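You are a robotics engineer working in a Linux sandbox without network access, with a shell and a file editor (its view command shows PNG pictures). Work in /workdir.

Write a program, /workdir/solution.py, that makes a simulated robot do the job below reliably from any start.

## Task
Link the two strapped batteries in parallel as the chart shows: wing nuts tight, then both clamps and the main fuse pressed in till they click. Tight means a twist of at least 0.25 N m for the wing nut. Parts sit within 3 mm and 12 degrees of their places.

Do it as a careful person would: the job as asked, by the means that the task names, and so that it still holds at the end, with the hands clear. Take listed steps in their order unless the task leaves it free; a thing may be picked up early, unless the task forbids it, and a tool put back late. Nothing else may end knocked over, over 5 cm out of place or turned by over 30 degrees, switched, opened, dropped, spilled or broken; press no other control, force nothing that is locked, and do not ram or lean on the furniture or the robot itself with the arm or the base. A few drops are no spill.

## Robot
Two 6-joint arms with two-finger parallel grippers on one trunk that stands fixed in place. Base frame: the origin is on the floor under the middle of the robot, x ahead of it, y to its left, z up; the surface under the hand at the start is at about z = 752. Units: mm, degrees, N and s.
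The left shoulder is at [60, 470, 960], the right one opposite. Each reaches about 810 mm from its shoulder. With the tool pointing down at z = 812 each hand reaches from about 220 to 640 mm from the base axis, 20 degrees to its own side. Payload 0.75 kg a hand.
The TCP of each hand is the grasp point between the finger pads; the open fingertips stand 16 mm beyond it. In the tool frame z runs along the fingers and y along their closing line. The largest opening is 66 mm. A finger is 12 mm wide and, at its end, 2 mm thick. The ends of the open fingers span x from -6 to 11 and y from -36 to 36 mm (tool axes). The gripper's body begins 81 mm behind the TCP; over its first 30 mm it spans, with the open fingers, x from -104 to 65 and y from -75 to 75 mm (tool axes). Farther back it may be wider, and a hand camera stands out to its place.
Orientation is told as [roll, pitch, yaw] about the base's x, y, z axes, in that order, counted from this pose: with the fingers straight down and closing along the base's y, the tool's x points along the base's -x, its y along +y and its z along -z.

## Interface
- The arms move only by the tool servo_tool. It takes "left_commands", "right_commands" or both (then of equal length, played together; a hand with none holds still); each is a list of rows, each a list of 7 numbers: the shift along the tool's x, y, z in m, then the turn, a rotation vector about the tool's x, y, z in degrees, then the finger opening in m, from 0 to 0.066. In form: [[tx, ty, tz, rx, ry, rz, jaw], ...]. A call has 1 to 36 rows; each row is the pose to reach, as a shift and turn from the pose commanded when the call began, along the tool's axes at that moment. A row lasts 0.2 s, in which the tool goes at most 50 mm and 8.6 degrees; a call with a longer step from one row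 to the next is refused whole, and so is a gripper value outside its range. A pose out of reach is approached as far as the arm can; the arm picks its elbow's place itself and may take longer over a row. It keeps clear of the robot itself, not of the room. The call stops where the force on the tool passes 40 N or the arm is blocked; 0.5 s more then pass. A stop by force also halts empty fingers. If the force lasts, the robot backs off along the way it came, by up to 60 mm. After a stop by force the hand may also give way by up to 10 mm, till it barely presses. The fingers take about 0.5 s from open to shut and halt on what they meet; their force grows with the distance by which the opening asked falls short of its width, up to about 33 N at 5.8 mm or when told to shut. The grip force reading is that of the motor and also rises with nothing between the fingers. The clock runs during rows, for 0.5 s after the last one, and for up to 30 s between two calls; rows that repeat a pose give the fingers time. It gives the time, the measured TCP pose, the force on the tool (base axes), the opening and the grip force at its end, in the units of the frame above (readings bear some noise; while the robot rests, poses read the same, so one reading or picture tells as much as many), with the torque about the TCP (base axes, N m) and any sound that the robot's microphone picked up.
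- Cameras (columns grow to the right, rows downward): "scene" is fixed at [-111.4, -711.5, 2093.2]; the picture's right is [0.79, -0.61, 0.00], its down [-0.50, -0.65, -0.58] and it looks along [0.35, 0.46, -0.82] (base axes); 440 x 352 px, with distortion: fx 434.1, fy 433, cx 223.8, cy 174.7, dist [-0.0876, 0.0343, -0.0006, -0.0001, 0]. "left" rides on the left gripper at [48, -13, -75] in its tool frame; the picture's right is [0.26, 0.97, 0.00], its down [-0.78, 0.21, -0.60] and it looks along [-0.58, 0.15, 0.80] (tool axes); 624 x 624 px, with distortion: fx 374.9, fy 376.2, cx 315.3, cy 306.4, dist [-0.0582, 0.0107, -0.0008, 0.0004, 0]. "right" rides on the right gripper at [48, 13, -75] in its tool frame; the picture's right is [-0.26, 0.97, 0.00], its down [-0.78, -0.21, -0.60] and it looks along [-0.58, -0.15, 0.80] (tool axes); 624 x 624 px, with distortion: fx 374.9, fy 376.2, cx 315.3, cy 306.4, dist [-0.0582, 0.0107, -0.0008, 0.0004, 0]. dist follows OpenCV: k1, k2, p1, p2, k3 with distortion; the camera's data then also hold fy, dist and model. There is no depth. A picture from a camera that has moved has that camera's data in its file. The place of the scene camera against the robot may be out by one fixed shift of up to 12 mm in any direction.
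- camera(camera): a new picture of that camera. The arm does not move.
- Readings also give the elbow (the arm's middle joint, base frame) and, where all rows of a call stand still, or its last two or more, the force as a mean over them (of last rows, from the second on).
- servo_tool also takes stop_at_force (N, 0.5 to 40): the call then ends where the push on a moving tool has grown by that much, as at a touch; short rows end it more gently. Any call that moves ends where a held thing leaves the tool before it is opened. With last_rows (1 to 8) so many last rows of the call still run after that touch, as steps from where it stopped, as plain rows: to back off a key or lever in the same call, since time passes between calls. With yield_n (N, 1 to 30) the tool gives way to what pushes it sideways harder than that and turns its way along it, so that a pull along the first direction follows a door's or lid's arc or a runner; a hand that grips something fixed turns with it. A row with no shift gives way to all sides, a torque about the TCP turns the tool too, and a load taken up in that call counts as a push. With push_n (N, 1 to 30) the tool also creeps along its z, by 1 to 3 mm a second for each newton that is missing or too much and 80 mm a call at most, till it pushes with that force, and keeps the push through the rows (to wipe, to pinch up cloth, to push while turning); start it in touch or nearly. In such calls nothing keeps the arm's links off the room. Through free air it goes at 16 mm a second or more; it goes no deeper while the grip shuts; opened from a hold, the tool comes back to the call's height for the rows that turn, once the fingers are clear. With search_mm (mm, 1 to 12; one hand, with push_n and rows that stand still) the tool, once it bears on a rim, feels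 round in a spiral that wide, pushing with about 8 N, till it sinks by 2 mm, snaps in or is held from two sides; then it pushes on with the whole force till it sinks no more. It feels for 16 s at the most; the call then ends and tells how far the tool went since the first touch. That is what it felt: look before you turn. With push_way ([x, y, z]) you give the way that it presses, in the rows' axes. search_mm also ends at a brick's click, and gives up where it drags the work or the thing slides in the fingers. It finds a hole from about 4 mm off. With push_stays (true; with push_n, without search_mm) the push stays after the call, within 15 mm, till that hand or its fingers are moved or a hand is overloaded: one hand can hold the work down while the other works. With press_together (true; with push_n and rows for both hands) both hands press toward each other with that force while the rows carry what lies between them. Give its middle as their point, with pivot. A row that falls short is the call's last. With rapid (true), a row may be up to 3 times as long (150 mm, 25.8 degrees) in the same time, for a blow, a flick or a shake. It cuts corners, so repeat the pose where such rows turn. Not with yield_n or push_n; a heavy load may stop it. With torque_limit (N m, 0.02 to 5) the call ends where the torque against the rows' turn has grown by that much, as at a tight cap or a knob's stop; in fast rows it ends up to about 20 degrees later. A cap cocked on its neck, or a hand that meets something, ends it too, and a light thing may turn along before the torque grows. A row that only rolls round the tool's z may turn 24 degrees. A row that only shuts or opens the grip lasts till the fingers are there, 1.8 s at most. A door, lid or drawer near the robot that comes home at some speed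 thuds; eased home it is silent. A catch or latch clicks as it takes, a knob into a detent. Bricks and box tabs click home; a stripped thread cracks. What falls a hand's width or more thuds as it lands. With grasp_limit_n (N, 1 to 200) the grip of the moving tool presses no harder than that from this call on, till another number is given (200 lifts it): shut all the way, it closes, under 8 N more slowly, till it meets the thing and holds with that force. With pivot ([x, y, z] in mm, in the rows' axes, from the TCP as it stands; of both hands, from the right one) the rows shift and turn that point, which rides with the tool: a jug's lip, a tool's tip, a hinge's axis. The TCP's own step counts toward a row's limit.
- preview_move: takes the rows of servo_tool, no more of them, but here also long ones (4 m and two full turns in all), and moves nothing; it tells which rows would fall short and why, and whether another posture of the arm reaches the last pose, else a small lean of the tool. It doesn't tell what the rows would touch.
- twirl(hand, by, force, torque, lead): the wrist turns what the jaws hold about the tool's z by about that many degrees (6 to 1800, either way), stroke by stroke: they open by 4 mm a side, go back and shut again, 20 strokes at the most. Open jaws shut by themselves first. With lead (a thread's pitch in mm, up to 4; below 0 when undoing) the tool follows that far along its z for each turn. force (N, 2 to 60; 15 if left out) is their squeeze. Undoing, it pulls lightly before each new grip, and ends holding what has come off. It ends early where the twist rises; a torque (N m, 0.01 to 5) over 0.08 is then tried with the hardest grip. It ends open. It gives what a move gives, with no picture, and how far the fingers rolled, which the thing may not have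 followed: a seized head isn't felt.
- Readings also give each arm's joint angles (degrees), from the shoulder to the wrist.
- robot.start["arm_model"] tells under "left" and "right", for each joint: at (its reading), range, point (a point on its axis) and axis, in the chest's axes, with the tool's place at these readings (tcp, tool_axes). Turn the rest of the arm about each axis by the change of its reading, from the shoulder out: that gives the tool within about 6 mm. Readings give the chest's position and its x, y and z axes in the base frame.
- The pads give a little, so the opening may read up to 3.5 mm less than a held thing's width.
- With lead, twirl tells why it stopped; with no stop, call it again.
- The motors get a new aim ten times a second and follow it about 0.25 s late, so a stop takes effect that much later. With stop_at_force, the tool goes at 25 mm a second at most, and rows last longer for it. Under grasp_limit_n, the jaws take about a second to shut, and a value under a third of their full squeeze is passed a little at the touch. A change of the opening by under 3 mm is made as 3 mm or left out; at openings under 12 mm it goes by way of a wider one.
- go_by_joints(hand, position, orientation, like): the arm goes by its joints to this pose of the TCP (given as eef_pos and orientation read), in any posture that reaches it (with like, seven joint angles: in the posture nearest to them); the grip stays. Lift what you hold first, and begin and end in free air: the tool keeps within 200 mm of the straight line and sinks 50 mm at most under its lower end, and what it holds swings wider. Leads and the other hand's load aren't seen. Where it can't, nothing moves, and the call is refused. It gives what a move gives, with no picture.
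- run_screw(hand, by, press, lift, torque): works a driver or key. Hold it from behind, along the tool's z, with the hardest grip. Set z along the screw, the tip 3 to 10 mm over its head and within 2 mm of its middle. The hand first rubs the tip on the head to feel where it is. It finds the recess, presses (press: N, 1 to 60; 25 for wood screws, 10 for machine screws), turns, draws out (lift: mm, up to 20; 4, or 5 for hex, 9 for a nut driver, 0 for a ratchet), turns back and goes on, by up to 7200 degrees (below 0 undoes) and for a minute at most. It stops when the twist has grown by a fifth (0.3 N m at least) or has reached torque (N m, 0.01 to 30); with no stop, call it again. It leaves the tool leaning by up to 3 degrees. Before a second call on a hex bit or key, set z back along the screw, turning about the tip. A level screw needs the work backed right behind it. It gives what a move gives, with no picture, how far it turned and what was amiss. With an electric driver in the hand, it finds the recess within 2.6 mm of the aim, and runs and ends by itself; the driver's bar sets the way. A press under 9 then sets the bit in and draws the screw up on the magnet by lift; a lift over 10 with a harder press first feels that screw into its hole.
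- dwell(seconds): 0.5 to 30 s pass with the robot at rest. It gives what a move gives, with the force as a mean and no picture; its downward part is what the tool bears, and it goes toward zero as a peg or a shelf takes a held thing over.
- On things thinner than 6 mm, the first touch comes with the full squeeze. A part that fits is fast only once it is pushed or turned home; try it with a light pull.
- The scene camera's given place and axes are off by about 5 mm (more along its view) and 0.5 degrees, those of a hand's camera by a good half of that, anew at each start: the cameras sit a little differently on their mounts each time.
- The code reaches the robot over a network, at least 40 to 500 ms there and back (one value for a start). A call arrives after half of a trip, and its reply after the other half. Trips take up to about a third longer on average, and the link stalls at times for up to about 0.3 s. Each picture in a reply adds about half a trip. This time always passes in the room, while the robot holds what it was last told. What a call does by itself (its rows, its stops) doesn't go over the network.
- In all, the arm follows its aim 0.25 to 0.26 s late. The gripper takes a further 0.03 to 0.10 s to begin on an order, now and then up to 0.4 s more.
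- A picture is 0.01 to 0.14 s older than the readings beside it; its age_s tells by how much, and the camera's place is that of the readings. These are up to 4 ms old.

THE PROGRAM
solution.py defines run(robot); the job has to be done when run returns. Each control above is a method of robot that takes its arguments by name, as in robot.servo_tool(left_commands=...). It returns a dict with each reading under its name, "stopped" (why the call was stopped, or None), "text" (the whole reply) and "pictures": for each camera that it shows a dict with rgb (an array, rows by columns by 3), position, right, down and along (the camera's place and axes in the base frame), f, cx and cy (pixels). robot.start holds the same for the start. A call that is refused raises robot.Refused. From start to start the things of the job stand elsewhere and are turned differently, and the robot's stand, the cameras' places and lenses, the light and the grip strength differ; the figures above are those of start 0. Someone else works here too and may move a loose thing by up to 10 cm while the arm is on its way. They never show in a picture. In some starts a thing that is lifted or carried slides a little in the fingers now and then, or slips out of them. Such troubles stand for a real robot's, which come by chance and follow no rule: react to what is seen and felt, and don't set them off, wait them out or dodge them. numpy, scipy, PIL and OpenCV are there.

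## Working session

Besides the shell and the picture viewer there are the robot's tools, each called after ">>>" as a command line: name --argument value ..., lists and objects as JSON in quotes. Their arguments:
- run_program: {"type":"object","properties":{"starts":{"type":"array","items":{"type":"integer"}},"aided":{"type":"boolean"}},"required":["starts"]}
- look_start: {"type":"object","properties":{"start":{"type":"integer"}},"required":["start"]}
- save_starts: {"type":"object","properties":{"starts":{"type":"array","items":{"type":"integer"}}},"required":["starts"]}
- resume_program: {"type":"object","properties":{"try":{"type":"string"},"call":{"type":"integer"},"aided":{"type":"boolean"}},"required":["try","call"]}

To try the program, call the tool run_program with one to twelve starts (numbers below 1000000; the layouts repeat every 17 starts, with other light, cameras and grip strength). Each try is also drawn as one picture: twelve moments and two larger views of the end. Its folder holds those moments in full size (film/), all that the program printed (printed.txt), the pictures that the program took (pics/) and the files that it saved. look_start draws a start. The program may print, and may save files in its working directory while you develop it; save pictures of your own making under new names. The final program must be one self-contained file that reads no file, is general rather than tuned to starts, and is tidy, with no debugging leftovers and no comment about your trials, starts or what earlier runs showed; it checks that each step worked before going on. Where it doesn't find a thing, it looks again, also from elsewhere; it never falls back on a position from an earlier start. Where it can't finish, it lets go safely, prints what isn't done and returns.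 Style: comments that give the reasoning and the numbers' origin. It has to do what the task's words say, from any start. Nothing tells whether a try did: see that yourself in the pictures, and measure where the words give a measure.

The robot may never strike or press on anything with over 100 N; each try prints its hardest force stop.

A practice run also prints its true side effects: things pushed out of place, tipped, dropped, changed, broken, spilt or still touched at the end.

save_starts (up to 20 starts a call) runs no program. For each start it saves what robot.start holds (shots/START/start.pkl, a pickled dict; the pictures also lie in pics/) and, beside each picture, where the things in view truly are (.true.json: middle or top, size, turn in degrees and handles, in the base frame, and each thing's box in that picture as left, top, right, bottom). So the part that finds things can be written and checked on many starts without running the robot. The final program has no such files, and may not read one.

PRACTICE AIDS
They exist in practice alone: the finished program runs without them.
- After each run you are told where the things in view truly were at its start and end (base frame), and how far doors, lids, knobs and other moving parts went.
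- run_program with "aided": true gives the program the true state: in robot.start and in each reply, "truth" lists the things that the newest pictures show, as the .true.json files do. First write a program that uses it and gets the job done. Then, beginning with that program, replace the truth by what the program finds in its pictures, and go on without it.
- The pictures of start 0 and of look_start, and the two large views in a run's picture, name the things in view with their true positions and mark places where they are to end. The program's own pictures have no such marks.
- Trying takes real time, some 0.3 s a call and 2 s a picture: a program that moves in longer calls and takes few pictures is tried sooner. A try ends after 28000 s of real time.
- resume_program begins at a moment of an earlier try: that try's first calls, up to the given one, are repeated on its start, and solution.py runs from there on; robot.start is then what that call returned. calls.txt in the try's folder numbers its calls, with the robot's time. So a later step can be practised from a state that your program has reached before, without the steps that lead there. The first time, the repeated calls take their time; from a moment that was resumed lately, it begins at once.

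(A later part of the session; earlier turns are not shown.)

>>> run_program --starts '[0,1,2,3,4,6,8,10,11,14,15,16]' --aided true

```text
start 0: the program ran to its end; ended at 40 s after 31 calls; force stops 0; side effects: none; picture: runs/038_start0/film.png
truly, at the start (base frame, mm): red ring lug middle [266.0, -259.0, 746.0], turned -95.0 degrees; red ring lug middle [331.0, -409.0, 746.0], turned 141.0 degrees; black ring lug middle [315.0, 541.0, 746.0], turned -69.0 degrees; black ring lug middle [296.0, 379.0, 746.0], turned 55.0 degrees; wing nut middle [365.0, -215.0, 751.0], turned -33.0 degrees; wing nut middle [363.0, -319.0, 751.0], turned 14.0 degrees; red push-on clamp middle [630.0, -429.0, 752.0], turned 174.0 degrees; wing nut middle [411.0, 356.0, 751.0], turned -22.0 degrees; wing nut middle [363.0, 401.0, 751.0], turned 5.0 degrees; black push-on clamp middle [607.0, 566.0, 752.0], turned 5.0 degrees; main fuse middle [583.0, 501.0, 759.0], turned -3.0 degrees; red link middle [275.0, -344.0, 745.0]
truly, at the end (base frame, mm): red ring lug middle [266.0, -259.0, 746.0], turned -95.0 degrees; red ring lug middle [331.0, -409.0, 746.0], turned 141.0 degrees; black ring lug middle [315.0, 541.0, 746.0], turned -69.0 degrees; black ring lug middle [296.0, 379.0, 746.0], turned 55.0 degrees; red push-on clamp middle [630.0, -429.0, 752.0], turned 174.0 degrees; wing nut middle [363.0, 401.0, 751.0], turned 5.0 degrees; black push-on clamp middle [607.0, 566.0, 752.0], turned 5.0 degrees; main fuse middle [583.0, 501.0, 759.0], turned -3.0 degrees; black feed middle [497.0, 467.0, 745.0]; red feed middle [491.0, -332.0, 745.0]; fuse rest middle [583.0, 499.0, 746.0], turned -3.0 degrees; black link middle [331.0, 457.0,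 745.0]; red link middle [275.0, -344.0, 745.0]

start 1: the program ran to its end; ended at 43 s after 31 calls; force stops 0; side effects: none; picture: runs/038_start1/film.png
truly, at the start (base frame, mm): red ring lug middle [307.0, -295.0, 746.0], turned -101.0 degrees; red ring lug middle [355.0, -451.0, 746.0], turned 135.0 degrees; black ring lug middle [295.0, 517.0, 746.0], turned -57.0 degrees; black ring lug middle [308.0, 354.0, 746.0], turned 67.0 degrees; wing nut middle [542.0, -240.0, 751.0], turned 10.0 degrees; wing nut middle [416.0, -371.0, 751.0], turned 12.0 degrees; red push-on clamp middle [644.0, -511.0, 752.0], turned -173.0 degrees; wing nut middle [437.0, 287.0, 751.0], turned -30.0 degrees; wing nut middle [450.0, 444.0, 751.0], turned -19.0 degrees; main fuse middle [636.0, 436.0, 759.0], turned 1.0 degrees
truly, at the end (base frame, mm): red ring lug middle [307.0, -295.0, 746.0], turned -101.0 degrees; red ring lug middle [355.0, -451.0, 746.0], turned 135.0 degrees; black ring lug middle [295.0, 517.0, 746.0], turned -57.0 degrees; black ring lug middle [308.0, 354.0, 746.0], turned 67.0 degrees; wing nut middle [542.0, -240.0, 751.0], turned 10.0 degrees; wing nut middle [416.0, -371.0, 751.0], turned 12.0 degrees; red push-on clamp middle [644.0, -511.0, 752.0], turned -173.0 degrees; wing nut middle [450.0, 444.0, 751.0], turned -19.0 degrees; black push-on clamp middle [637.0, 518.0, 752.0], turned 5.0 degrees; main fuse middle [636.0, 436.0, 759.0], turned 1.0 degrees; black feed middle [538.0, 414.0, 745.0]; red feed middle [528.0, -399.0, 745.0]; fuse rest middle [636.0, 434.0, 746.0], turned 1.0 degrees; black link middle [327.0, 438.0, 745.0]; red link middle [306.0, -381.0, 745.0]

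start 2: the program ran to its end; ended at 12 s after 9 calls; force stops 0; side effects: none; picture: runs/038_start2/film.png
truly, at the start (base frame, mm): red ring lug middle [364.0, -407.0, 746.0], turned -104.0 degrees; red ring lug middle [404.0, -566.0, 746.0], turned 132.0 degrees; black ring lug middle [324.0, 412.0, 746.0], turned -53.0 degrees; black ring lug middle [350.0, 251.0, 746.0], turned 71.0 degrees; wing nut middle [431.0, -415.0, 751.0], turned 30.0 degrees; wing nut middle [289.0, -345.0, 751.0], turned 38.0 degrees; red push-on clamp middle [634.0, -577.0, 752.0], turned -180.0 degrees; wing nut middle [482.0, 190.0, 751.0], turned -2.0 degrees; wing nut middle [409.0, 189.0, 751.0], turned -13.0 degrees; black push-on clamp middle [620.0, 457.0, 752.0], turned -8.0 degrees; main fuse middle [568.0, 318.0, 759.0], turned -5.0 degrees
truly, at the end (base frame, mm): red ring lug middle [364.0, -407.0, 746.0], turned -104.0 degrees; red ring lug middle [404.0, -566.0, 746.0], turned 132.0 degrees; black ring lug middle [324.0, 412.0, 746.0], turned -53.0 degrees; black ring lug middle [350.0, 251.0, 746.0], turned 71.0 degrees; wing nut middle [431.0, -415.0, 751.0], turned 30.0 degrees; wing nut middle [289.0, -345.0, 751.0], turned 38.0 degrees; red push-on clamp middle [634.0, -577.0, 752.0], turned -180.0 degrees; wing nut middle [482.0, 190.0, 751.0], turned -2.0 degrees; wing nut middle [409.0, 189.0, 751.0], turned -13.0 degrees; black push-on clamp middle [620.0, 457.0, 752.0], turned -8.0 degrees; main fuse middle [568.0, 318.0, 759.0], turned -5.0 degrees; red link middle [359.0, -493.0, 745.0]; red feed middle [519.0, -477.0, 745.0]; black link middle [362.0, 336.0, 745.0]
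EXCEPTION

start 3: the program ran to its end; ended at 41 s after 31 calls; force stops 0; side effects: none; picture: runs/038_start3/film.png
truly, at the start (base frame, mm): red ring lug middle [303.0, -359.0, 746.0], turned -119.0 degrees; red ring lug middle [299.0, -522.0, 746.0], turned 116.0 degrees; black ring lug middle [354.0, 440.0, 746.0], turned -64.0 degrees; black ring lug middle [349.0, 277.0, 746.0], turned 60.0 degrees; wing nut middle [435.0, -404.0, 751.0], turned -18.0 degrees; wing nut middle [482.0, -343.0, 751.0], turned 18.0 degrees; red push-on clamp middle [674.0, -619.0, 752.0], turned -176.0 degrees; wing nut middle [402.0, 182.0, 751.0], turned -1.0 degrees; wing nut middle [317.0, 214.0, 751.0], turned 18.0 degrees; black push-on clamp middle [648.0, 418.0, 752.0], turned 3.0 degrees; main fuse middle [608.0, 357.0, 759.0], turned 4.0 degrees; red link middle [275.0, -440.0, 745.0]
truly, at the end (base frame, mm): red ring lug middle [303.0, -359.0, 746.0], turned -119.0 degrees; red ring lug middle [299.0, -522.0, 746.0], turned 116.0 degrees; black ring lug middle [354.0, 440.0, 746.0], turned -64.0 degrees; wing nut middle [482.0, -343.0, 751.0], turned 18.0 degrees; red push-on clamp middle [674.0, -619.0, 752.0], turned -176.0 degrees; wing nut middle [402.0, 182.0, 751.0], turned -1.0 degrees; black push-on clamp middle [648.0, 418.0, 752.0], turned 3.0 degrees; main fuse middle [608.0, 357.0, 759.0], turned 4.0 degrees; black feed middle [543.0, 318.0, 745.0]; red feed middle [543.0, -506.0, 745.0]; fuse rest middle [608.0, 355.0, 746.0], turned 4.0 degrees; black link middle [377.0, 358.0, 745.0]; red link middle [275.0, -440.0, 745.0]

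start 4: the program ran to its end; ended at 40 s after 31 calls; force stops 0; side effects: none; picture: runs/038_start4/film.png
truly, at the start (base frame, mm): red ring lug middle [371.0, -254.0, 746.0], turned -123.0 degrees; red ring lug middle [357.0, -417.0, 746.0], turned 113.0 degrees; black ring lug middle [352.0, 489.0, 746.0], turned -61.0 degrees; black ring lug middle [354.0, 325.0, 746.0], turned 63.0 degrees; wing nut middle [472.0, -232.0, 751.0], turned -17.0 degrees; wing nut middle [533.0, -205.0, 751.0], turned 19.0 degrees; red push-on clamp middle [708.0, -445.0, 752.0], turned -174.0 degrees; wing nut middle [462.0, 331.0, 751.0], turned 15.0 degrees; wing nut middle [433.0, 444.0, 751.0], turned -8.0 degrees; black push-on clamp middle [702.0, 568.0, 752.0], turned 5.0 degrees; main fuse middle [626.0, 444.0, 759.0], turned 3.0 degrees; red link middle [338.0, -333.0, 745.0]; black link middle [379.0, 407.0, 745.0]
truly, at the end (base frame, mm): red ring lug middle [371.0, -254.0, 746.0], turned -123.0 degrees; red ring lug middle [357.0, -417.0, 746.0], turned 113.0 degrees; black ring lug middle [352.0, 489.0, 746.0], turned -61.0 degrees; wing nut middle [472.0, -232.0, 751.0], turned -17.0 degrees; wing nut middle [533.0, -205.0, 751.0], turned 19.0 degrees; red push-on clamp middle [708.0, -445.0, 752.0], turned -174.0 degrees; wing nut middle [433.0, 444.0, 751.0], turned -8.0 degrees; black push-on clamp middle [702.0, 568.0, 752.0], turned 5.0 degrees; main fuse middle [626.0, 444.0, 759.0], turned 3.0 degrees; black feed middle [594.0, 467.0, 745.0]; red feed middle [583.0, -342.0, 745.0]; fuse rest middle [626.0, 443.0, 746.0], turned 3.0 degrees; black link middle [379.0, 407.0, 745.0]; red link middle [338.0, -333.0, 745.0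]

start 6: the program ran to its end; ended at 43 s after 31 calls; force stops 0; side effects: none; picture: runs/038_start6/film.png
truly, at the start (base frame, mm): red ring lug middle [298.0, -217.0, 746.0], turned -125.0 degrees; red ring lug middle [277.0, -379.0, 746.0], turned 111.0 degrees; black ring lug middle [313.0, 536.0, 746.0], turned -81.0 degrees; black ring lug middle [260.0, 381.0, 746.0], turned 43.0 degrees; wing nut middle [478.0, -213.0, 751.0], turned 28.0 degrees; wing nut middle [377.0, -204.0, 751.0], turned 51.0 degrees; red push-on clamp middle [653.0, -460.0, 752.0], turned 173.0 degrees; wing nut middle [352.0, 398.0, 751.0], turned -22.0 degrees; wing nut middle [495.0, 429.0, 751.0], turned 25.0 degrees; black push-on clamp middle [585.0, 598.0, 752.0], turned -8.0 degrees; main fuse middle [575.0, 496.0, 759.0], turned 11.0 degrees; red link middle [262.0, -295.0, 745.0]; black link middle [311.0, 450.0, 745.0]
truly, at the end (base frame, mm): red ring lug middle [298.0, -217.0, 746.0], turned -125.0 degrees; red ring lug middle [277.0, -379.0, 746.0], turned 111.0 degrees; black ring lug middle [313.0, 536.0, 746.0], turned -81.0 degrees; black ring lug middle [260.0, 381.0, 746.0], turned 43.0 degrees; wing nut middle [478.0, -213.0, 751.0], turned 28.0 degrees; wing nut middle [377.0, -204.0, 751.0], turned 51.0 degrees; red push-on clamp middle [653.0, -460.0, 752.0], turned 173.0 degrees; wing nut middle [352.0, 398.0, 751.0], turned -22.0 degrees; wing nut middle [495.0, 429.0, 751.0], turned 25.0 degrees; black push-on clamp middle [585.0, 598.0, 752.0], turned -8.0 degrees; main fuse middle [575.0, 496.0, 759.0], turned 11.0 degrees; red feed middle [505.0, -347.0, 745.0]; black feed middle [493.0, 489.0, 745.0]; fuse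 rest middle [575.0, 494.0, 746.0], turned 11.0 degrees; black link middle [311.0, 450.0, 745.0]; red link middle [262.0, -295.0, 745.0]

start 8: the program ran to its end; ended at 42 s after 31 calls; force stops 0; side effects: none; picture: runs/038_start8/film.png
truly, at the start (base frame, mm): red ring lug middle [321.0, -178.0, 746.0], turned -128.0 degrees; red ring lug middle [294.0, -339.0, 746.0], turned 108.0 degrees; black ring lug middle [321.0, 599.0, 746.0], turned -68.0 degrees; black ring lug middle [305.0, 437.0, 746.0], turned 56.0 degrees; wing nut middle [492.0, -154.0, 751.0], turned -34.0 degrees; wing nut middle [350.0, -274.0, 751.0], turned 39.0 degrees; red push-on clamp middle [652.0, -398.0, 752.0], turned -178.0 degrees; wing nut middle [392.0, 384.0, 751.0], turned -20.0 degrees; wing nut middle [455.0, 451.0, 751.0], turned 27.0 degrees; black push-on clamp middle [643.0, 611.0, 752.0], turned 6.0 degrees; main fuse middle [626.0, 544.0, 759.0], turned -6.0 degrees; red link middle [282.0, -254.0, 745.0]
truly, at the end (base frame, mm): red ring lug middle [321.0, -178.0, 746.0], turned -128.0 degrees; red ring lug middle [294.0, -339.0, 746.0], turned 108.0 degrees; black ring lug middle [321.0, 599.0, 746.0], turned -68.0 degrees; black ring lug middle [305.0, 437.0, 746.0], turned 56.0 degrees; wing nut middle [492.0, -154.0, 751.0], turned -34.0 degrees; wing nut middle [350.0, -274.0, 751.0], turned 39.0 degrees; red push-on clamp middle [652.0, -398.0, 752.0], turned -178.0 degrees; wing nut middle [455.0, 451.0, 751.0], turned 27.0 degrees; black push-on clamp middle [643.0, 611.0, 752.0], turned 6.0 degrees; main fuse middle [626.0, 544.0, 759.0], turned -6.0 degrees; black feed middle [540.0, 509.0, 745.0]; red feed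 middle [530.0, -289.0, 745.0]; fuse rest middle [626.0, 543.0, 746.0], turned -6.0 degrees; black link middle [339.0, 516.0, 745.0]; red link middle [282.0, -254.0, 745.0]

start 10: the program ran to its end; ended at 29 s after 20 calls; force stops 0; side effects: none; picture: runs/038_start10/film.png
truly, at the start (base frame, mm): red ring lug middle [366.0, -228.0, 746.0], turned -102.0 degrees; red ring lug middle [410.0, -386.0, 746.0], turned 134.0 degrees; black ring lug middle [319.0, 562.0, 746.0], turned -49.0 degrees; black ring lug middle [354.0, 402.0, 746.0], turned 75.0 degrees; wing nut middle [310.0, -131.0, 751.0], turned 24.0 degrees; wing nut middle [518.0, -154.0, 751.0], turned 48.0 degrees; red push-on clamp middle [666.0, -359.0, 752.0], turned -172.0 degrees; wing nut middle [453.0, 360.0, 751.0], turned 18.0 degrees; wing nut middle [426.0, 440.0, 751.0], turned -4.0 degrees; black push-on clamp middle [623.0, 625.0, 752.0], turned 3.0 degrees; main fuse middle [553.0, 397.0, 759.0], turned 15.0 degrees; black link middle [362.0, 488.0, 745.0]; red link middle [363.0, -314.0, 745.0]; fuse rest middle [554.0, 395.0, 746.0], turned 15.0 degrees
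truly, at the end (base frame, mm): red ring lug middle [366.0, -228.0, 746.0], turned -102.0 degrees; black ring lug middle [319.0, 562.0, 746.0], turned -49.0 degrees; black ring lug middle [354.0, 402.0, 746.0], turned 75.0 degrees; wing nut middle [310.0, -131.0, 751.0], turned 24.0 degrees; wing nut middle [518.0, -154.0, 751.0], turned 48.0 degrees; red push-on clamp middle [666.0, -359.0, 752.0], turned -172.0 degrees; wing nut middle [426.0, 440.0, 751.0], turned -4.0 degrees; black push-on clamp middle [623.0, 625.0, 752.0], turned 3.0 degrees; main fuse middle [553.0, 397.0, 759.0], turned 15.0 degrees; black link middle [362.0, 488.0, 745.0]; black feed middle [532.0, 517.0, 745.0]; fuse rest middle [554.0, 395.0, 746.0], turned 15.0 degrees
EXCEPTION

start 11: the program ran to its end; ended at 47 s after 31 calls; force stops 0; side effects: none; picture: runs/038_start11/film.png
truly, at the start (base frame, mm): red ring lug middle [316.0, -365.0, 746.0], turned -113.0 degrees; red ring lug middle [331.0, -527.0, 746.0], turned 123.0 degrees; black ring lug middle [391.0, 412.0, 746.0], turned -86.0 degrees; black ring lug middle [326.0, 262.0, 746.0], turned 39.0 degrees; wing nut middle [436.0, -362.0, 751.0], turned -28.0 degrees; wing nut middle [532.0, -468.0, 751.0], turned 22.0 degrees; red push-on clamp middle [676.0, -544.0, 752.0], turned 174.0 degrees; wing nut middle [290.0, 196.0, 751.0], turned -27.0 degrees; wing nut middle [348.0, 169.0, 751.0], turned 45.0 degrees; black push-on clamp middle [619.0, 450.0, 752.0], turned 6.0 degrees; main fuse middle [608.0, 349.0, 759.0], turned 1.0 degrees; black link middle [382.0, 326.0, 745.0]; red link middle [298.0, -448.0, 745.0]
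truly, at the end (base frame, mm): red ring lug middle [331.0, -527.0, 746.0], turned 123.0 degrees; black ring lug middle [391.0, 412.0, 746.0], turned -86.0 degrees; black ring lug middle [326.0, 262.0, 746.0], turned 39.0 degrees; wing nut middle [532.0, -468.0, 751.0], turned 22.0 degrees; red push-on clamp middle [676.0, -544.0, 752.0], turned 174.0 degrees; wing nut middle [290.0, 196.0, 751.0], turned -27.0 degrees; black push-on clamp middle [619.0, 450.0, 752.0], turned 6.0 degrees; main fuse middle [608.0, 349.0, 759.0], turned 1.0 degrees; red feed middle [537.0, -464.0, 745.0]; black feed middle [534.0, 327.0, 745.0]; fuse rest middle [608.0, 347.0, 746.0], turned 1.0 degrees; black link middle [382.0, 326.0, 745.0]; red link middle [298.0, -448.0, 745.0]

start 14: the program ran to its end; ended at 42 s after 31 calls; force stops 0; side effects: none; picture: runs/038_start14/film.png
truly, at the start (base frame, mm): red ring lug middle [332.0, -189.0, 746.0], turned -106.0 degrees; red ring lug middle [366.0, -349.0, 746.0], turned 130.0 degrees; black ring lug middle [311.0, 579.0, 746.0], turned -52.0 degrees; black ring lug middle [340.0, 418.0, 746.0], turned 72.0 degrees; wing nut middle [389.0, -151.0, 751.0], turned 22.0 degrees; wing nut middle [450.0, -172.0, 751.0], turned 13.0 degrees; red push-on clamp middle [686.0, -364.0, 752.0], turned 174.0 degrees; wing nut middle [480.0, 425.0, 751.0], turned 22.0 degrees; black push-on clamp middle [606.0, 629.0, 752.0], turned -6.0 degrees
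truly, at the end (base frame, mm): red ring lug middle [332.0, -189.0, 746.0], turned -106.0 degrees; red ring lug middle [366.0, -349.0, 746.0], turned 130.0 degrees; black ring lug middle [311.0, 579.0, 746.0], turned -52.0 degrees; black ring lug middle [340.0, 418.0, 746.0], turned 72.0 degrees; wing nut middle [389.0, -151.0, 751.0], turned 22.0 degrees; wing nut middle [450.0, -172.0, 751.0], turned 13.0 degrees; red push-on clamp middle [686.0, -364.0, 752.0], turned 174.0 degrees; wing nut middle [480.0, 425.0, 751.0], turned 22.0 degrees; black push-on clamp middle [606.0, 629.0, 752.0], turned -6.0 degrees; main fuse middle [569.0, 535.0, 759.0], turned -8.0 degrees; black feed middle [527.0, 523.0, 745.0]; red feed middle [543.0, -277.0, 745.0]; fuse rest middle [568.0, 533.0, 746.0], turned -8.0 degrees; black link middle [351.0, 503.0, 745.0]; red link middle [324.0, -274.0, 745.0]

start 15: the program ran to its end; ended at 49 s after 33 calls; force stops 0; side effects: none; picture: runs/038_start15/film.png
truly, at the start (base frame, mm): red ring lug middle [384.0, -225.0, 746.0], turned -115.0 degrees; red ring lug middle [393.0, -388.0, 746.0], turned 121.0 degrees; black ring lug middle [349.0, 504.0, 746.0], turned -43.0 degrees; black ring lug middle [403.0, 350.0, 746.0], turned 81.0 degrees; wing nut middle [491.0, -220.0, 751.0], turned -6.0 degrees; wing nut middle [481.0, -293.0, 751.0], turned 47.0 degrees; red push-on clamp middle [723.0, -402.0, 752.0], turned -174.0 degrees; wing nut middle [603.0, 326.0, 751.0], turned 10.0 degrees; wing nut middle [480.0, 374.0, 751.0], turned 47.0 degrees; main fuse middle [654.0, 485.0, 759.0], turned -31.0 degrees; red link middle [363.0, -308.0, 745.0]; black link middle [400.0, 436.0,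 745.0]
truly, at the end (base frame, mm): red ring lug middle [384.0, -225.0, 746.0], turned -115.0 degrees; red ring lug middle [393.0, -388.0, 746.0], turned 121.0 degrees; black ring lug middle [349.0, 504.0, 746.0], turned -43.0 degrees; black ring lug middle [403.0, 350.0, 746.0], turned 81.0 degrees; wing nut middle [491.0, -220.0, 751.0], turned -6.0 degrees; wing nut middle [481.0, -293.0, 751.0], turned 47.0 degrees; red push-on clamp middle [723.0, -402.0, 752.0], turned -174.0 degrees; wing nut middle [603.0, 326.0, 751.0], turned 10.0 degrees; wing nut middle [480.0, 374.0, 751.0], turned 47.0 degrees; black push-on clamp middle [697.0, 591.0, 752.0], turned 5.0 degrees; main fuse middle [654.0, 485.0, 759.0], turned -31.0 degrees; red feed middle [587.0, -328.0, 745.0]; black feed middle [595.0, 476.0, 745.0]; fuse rest middle [653.0, 484.0, 746.0], turned -31.0 degrees; black link middle [400.0, 436.0, 745.0]; red link middle [363.0, -308.0, 745.0]

start 16: the program ran to its end; ended at 49 s after 33 calls; force stops 0; side effects: none; picture: runs/038_start16/film.png
truly, at the start (base frame, mm): red ring lug middle [290.0, -340.0, 746.0], turned -120.0 degrees; red ring lug middle [284.0, -503.0, 746.0], turned 115.0 degrees; black ring lug middle [337.0, 461.0, 746.0], turned -77.0 degrees; black ring lug middle [294.0, 304.0, 746.0], turned 47.0 degrees; wing nut middle [379.0, -304.0, 751.0], turned -31.0 degrees; wing nut middle [295.0, -418.0, 751.0], turned 30.0 degrees; red push-on clamp middle [621.0, -500.0, 752.0], turned 180.0 degrees; wing nut middle [428.0, 278.0, 751.0], turned -14.0 degrees; wing nut middle [397.0, 334.0, 751.0], turned -5.0 degrees; main fuse middle [588.0, 402.0, 759.0], turned 28.0 degrees; black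 link middle [340.0, 375.0, 745.0]
truly, at the end (base frame, mm): red ring lug middle [290.0, -340.0, 746.0], turned -120.0 degrees; red ring lug middle [284.0, -503.0, 746.0], turned 115.0 degrees; black ring lug middle [337.0, 461.0, 746.0], turned -77.0 degrees; black ring lug middle [294.0, 304.0, 746.0], turned 47.0 degrees; wing nut middle [295.0, -418.0, 751.0], turned 30.0 degrees; red push-on clamp middle [621.0, -500.0, 752.0], turned 180.0 degrees; wing nut middle [428.0, 278.0, 751.0], turned -14.0 degrees; wing nut middle [397.0, 334.0, 751.0], turned -5.0 degrees; black push-on clamp middle [553.0, 475.0, 752.0], turned -4.0 degrees; main fuse middle [588.0, 402.0, 759.0], turned 28.0 degrees; red feed middle [485.0, -421.0, 745.0]; fuse rest middle [589.0, 400.0, 746.0], turned 28.0 degrees; black feed middle [475.0, 368.0, 745.0]; black link middle [340.0, 375.0, 745.0]; red link middle [261.0, -420.0, 745.0]
```

```bash
cd /workdir; for d in $(ls -d runs/* | tail -12); do echo $d $(grep -c . $d/out.txt) $(grep -o "fingers [A-Za-z]*\|first ([^,]*\|first None\|bank [0-9.]* [0-9]* [A-Za-z]*\|real .*\|reach\|stopped\|Trouble.*" $d/out.txt | sed 's/np.float64(//;s/bank //;s/ True/+/;s/fingers/f/' | cut -c1-14| tr '\n' ' '); done
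```

```text
runs/038_start0 14 f+ f+ first (0.91176 0.89 347+ 0.85 90+ 0.92 110+ 0.87 268+ first (0.89408 0.9 354+ 0.9 85+ 0.92 103+ 0.86 231+ real 106
runs/038_start1 14 f+ f+ first (0.90907 0.9 337+ 0.89 97+ 0.93 112+ 0.86 278+ first (0.88964 0.9 352+ 0.91 88+ 0.92 120+ 0.84 226+ real 111
runs/038_start10 21 f+ f+ first (0.90671 0.89 347+ 0.85 94+ 0.9 114+ 0.84 256+ first (0.45332 first None first None Trouble("the b Trouble: the b real 73
runs/038_start11 14 f+ f+ first (0.85547 0.86 316+ 0.8 87+ 0.92 109+ 0.84 260+ first (0.90091 0.89 351+ 0.9 85+ 0.94 130+ 0.85 218+ real 118
runs/038_start14 14 f False f+ first (0.90653 0.9 348+ 0.89 95+ 0.91 105+ 0.88 261+ first (0.83033 0.83 318+ 0.85 67+ 0.9 101+ 0.83 221+ real 110
runs/038_start15 15 f+ f+ first (0.87110 0.85 314+ 0.85 94+ 0.93 111+ 0.86 278+ first None first (0.85429 0.87 344+ 0.84 83+ 0.89 127+ 0.82 205+ real 110
runs/038_start16 15 f+ f+ first (0.37887 first (0.90714 0.06 21 False 0.14 14 False 0.11 14 False 0.09 28 False first (0.84789 0.78 304+ 0.87 84+ 0.89 127+ 0.77 197+ real 119
runs/038_start2 16 f+ f+ first None first None first None Trouble("the b Trouble: the b real 33
runs/038_start3 14 f+ f+ first (0.92163 0.91 337+ 0.9 96+ 0.93 125+ 0.89 266+ first (0.90165 0.89 351+ 0.89 92+ 0.93 130+ 0.85 217+ real 101
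runs/038_start4 14 f+ f+ first (0.86964 0.9 342+ 0.83 89+ 0.92 126+ 0.86 257+ first (0.88738 0.85 326+ 0.88 83+ 0.9 101+ 0.86 227+ real 100
runs/038_start6 14 f+ f+ first (0.90617 0.86 317+ 0.86 92+ 0.92 111+ 0.85 267+ first (0.88872 0.92 356+ 0.88 90+ 0.94 135+ 0.87 223+ real 100
runs/038_start8 14 f+ f+ first (0.84761 0.88 339+ 0.76 85+ 0.9 100+ 0.81 256+ first (0.84590 0.85 325+ 0.86 65+ 0.91 100+ 0.86 240+ real 108
```

```bash
cd /workdir; ls; ls src dev runs | head -120; wc -l src/*.py
```

```text
dev
pics
runs
shots
solution.py
src
start0
view
dev:
__pycache__
ba.py
banks.pkl
banks.py
base0.py
cam0.py
e1.py
e10.py
e11.py
e12.py
e13.py
e14.py
e15.py
e16.py
e17.py
e18.py
e19.py
e2.py
e20.py
e21.py
e22.py
e23.py
e3.py
e4.py
e5.py
e6.py
e7.py
e8.py
e9.py
fit1.py
fr.py
fr2.py
fr3.py
fr4.py
fr5.py
fr6.py
g_batt.pkl
g_batt.py
g_fing.py
g_parts.py
g_parts2.py
harness.py
jl.py
kin0.py
lib.py
mont.py
o.sh
ortho.py
sfm.py
show.py
t_first.py
use.sh
wrench.py
x.py

runs:
002_start1
003_start0
004_start0
005_start0
006_start0
007_start0
008_start0
009_start0
010_start0
011_start0
012_start0
013_start0
014_start0
015_start0
016_start0
017_start0
018_start0
019_start0
019_start1
019_start2
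020_start0
021_start0
022_start0
023_start0
024_start0
025_start0
026_start0
027_start0
028_start0
029_start0
030_start0
031_start0
032_start0
033_start0
034_start0
035_start0
036_start0
037_start0
038_start0
038_start1
038_start10
038_start11
038_start14
038_start15
038_start16
038_start2
038_start3
038_start4
038_start6
038_start8

src:
p1_geom.py
p2_vision.py
p3_models.py
p4_calib.py
p5_motion.py
p6_job.py
  147 src/p1_geom.py
  292 src/p2_vision.py
  128 src/p3_models.py
  154 src/p4_calib.py
  204 src/p5_motion.py
   47 src/p6_job.py
  972 total
```

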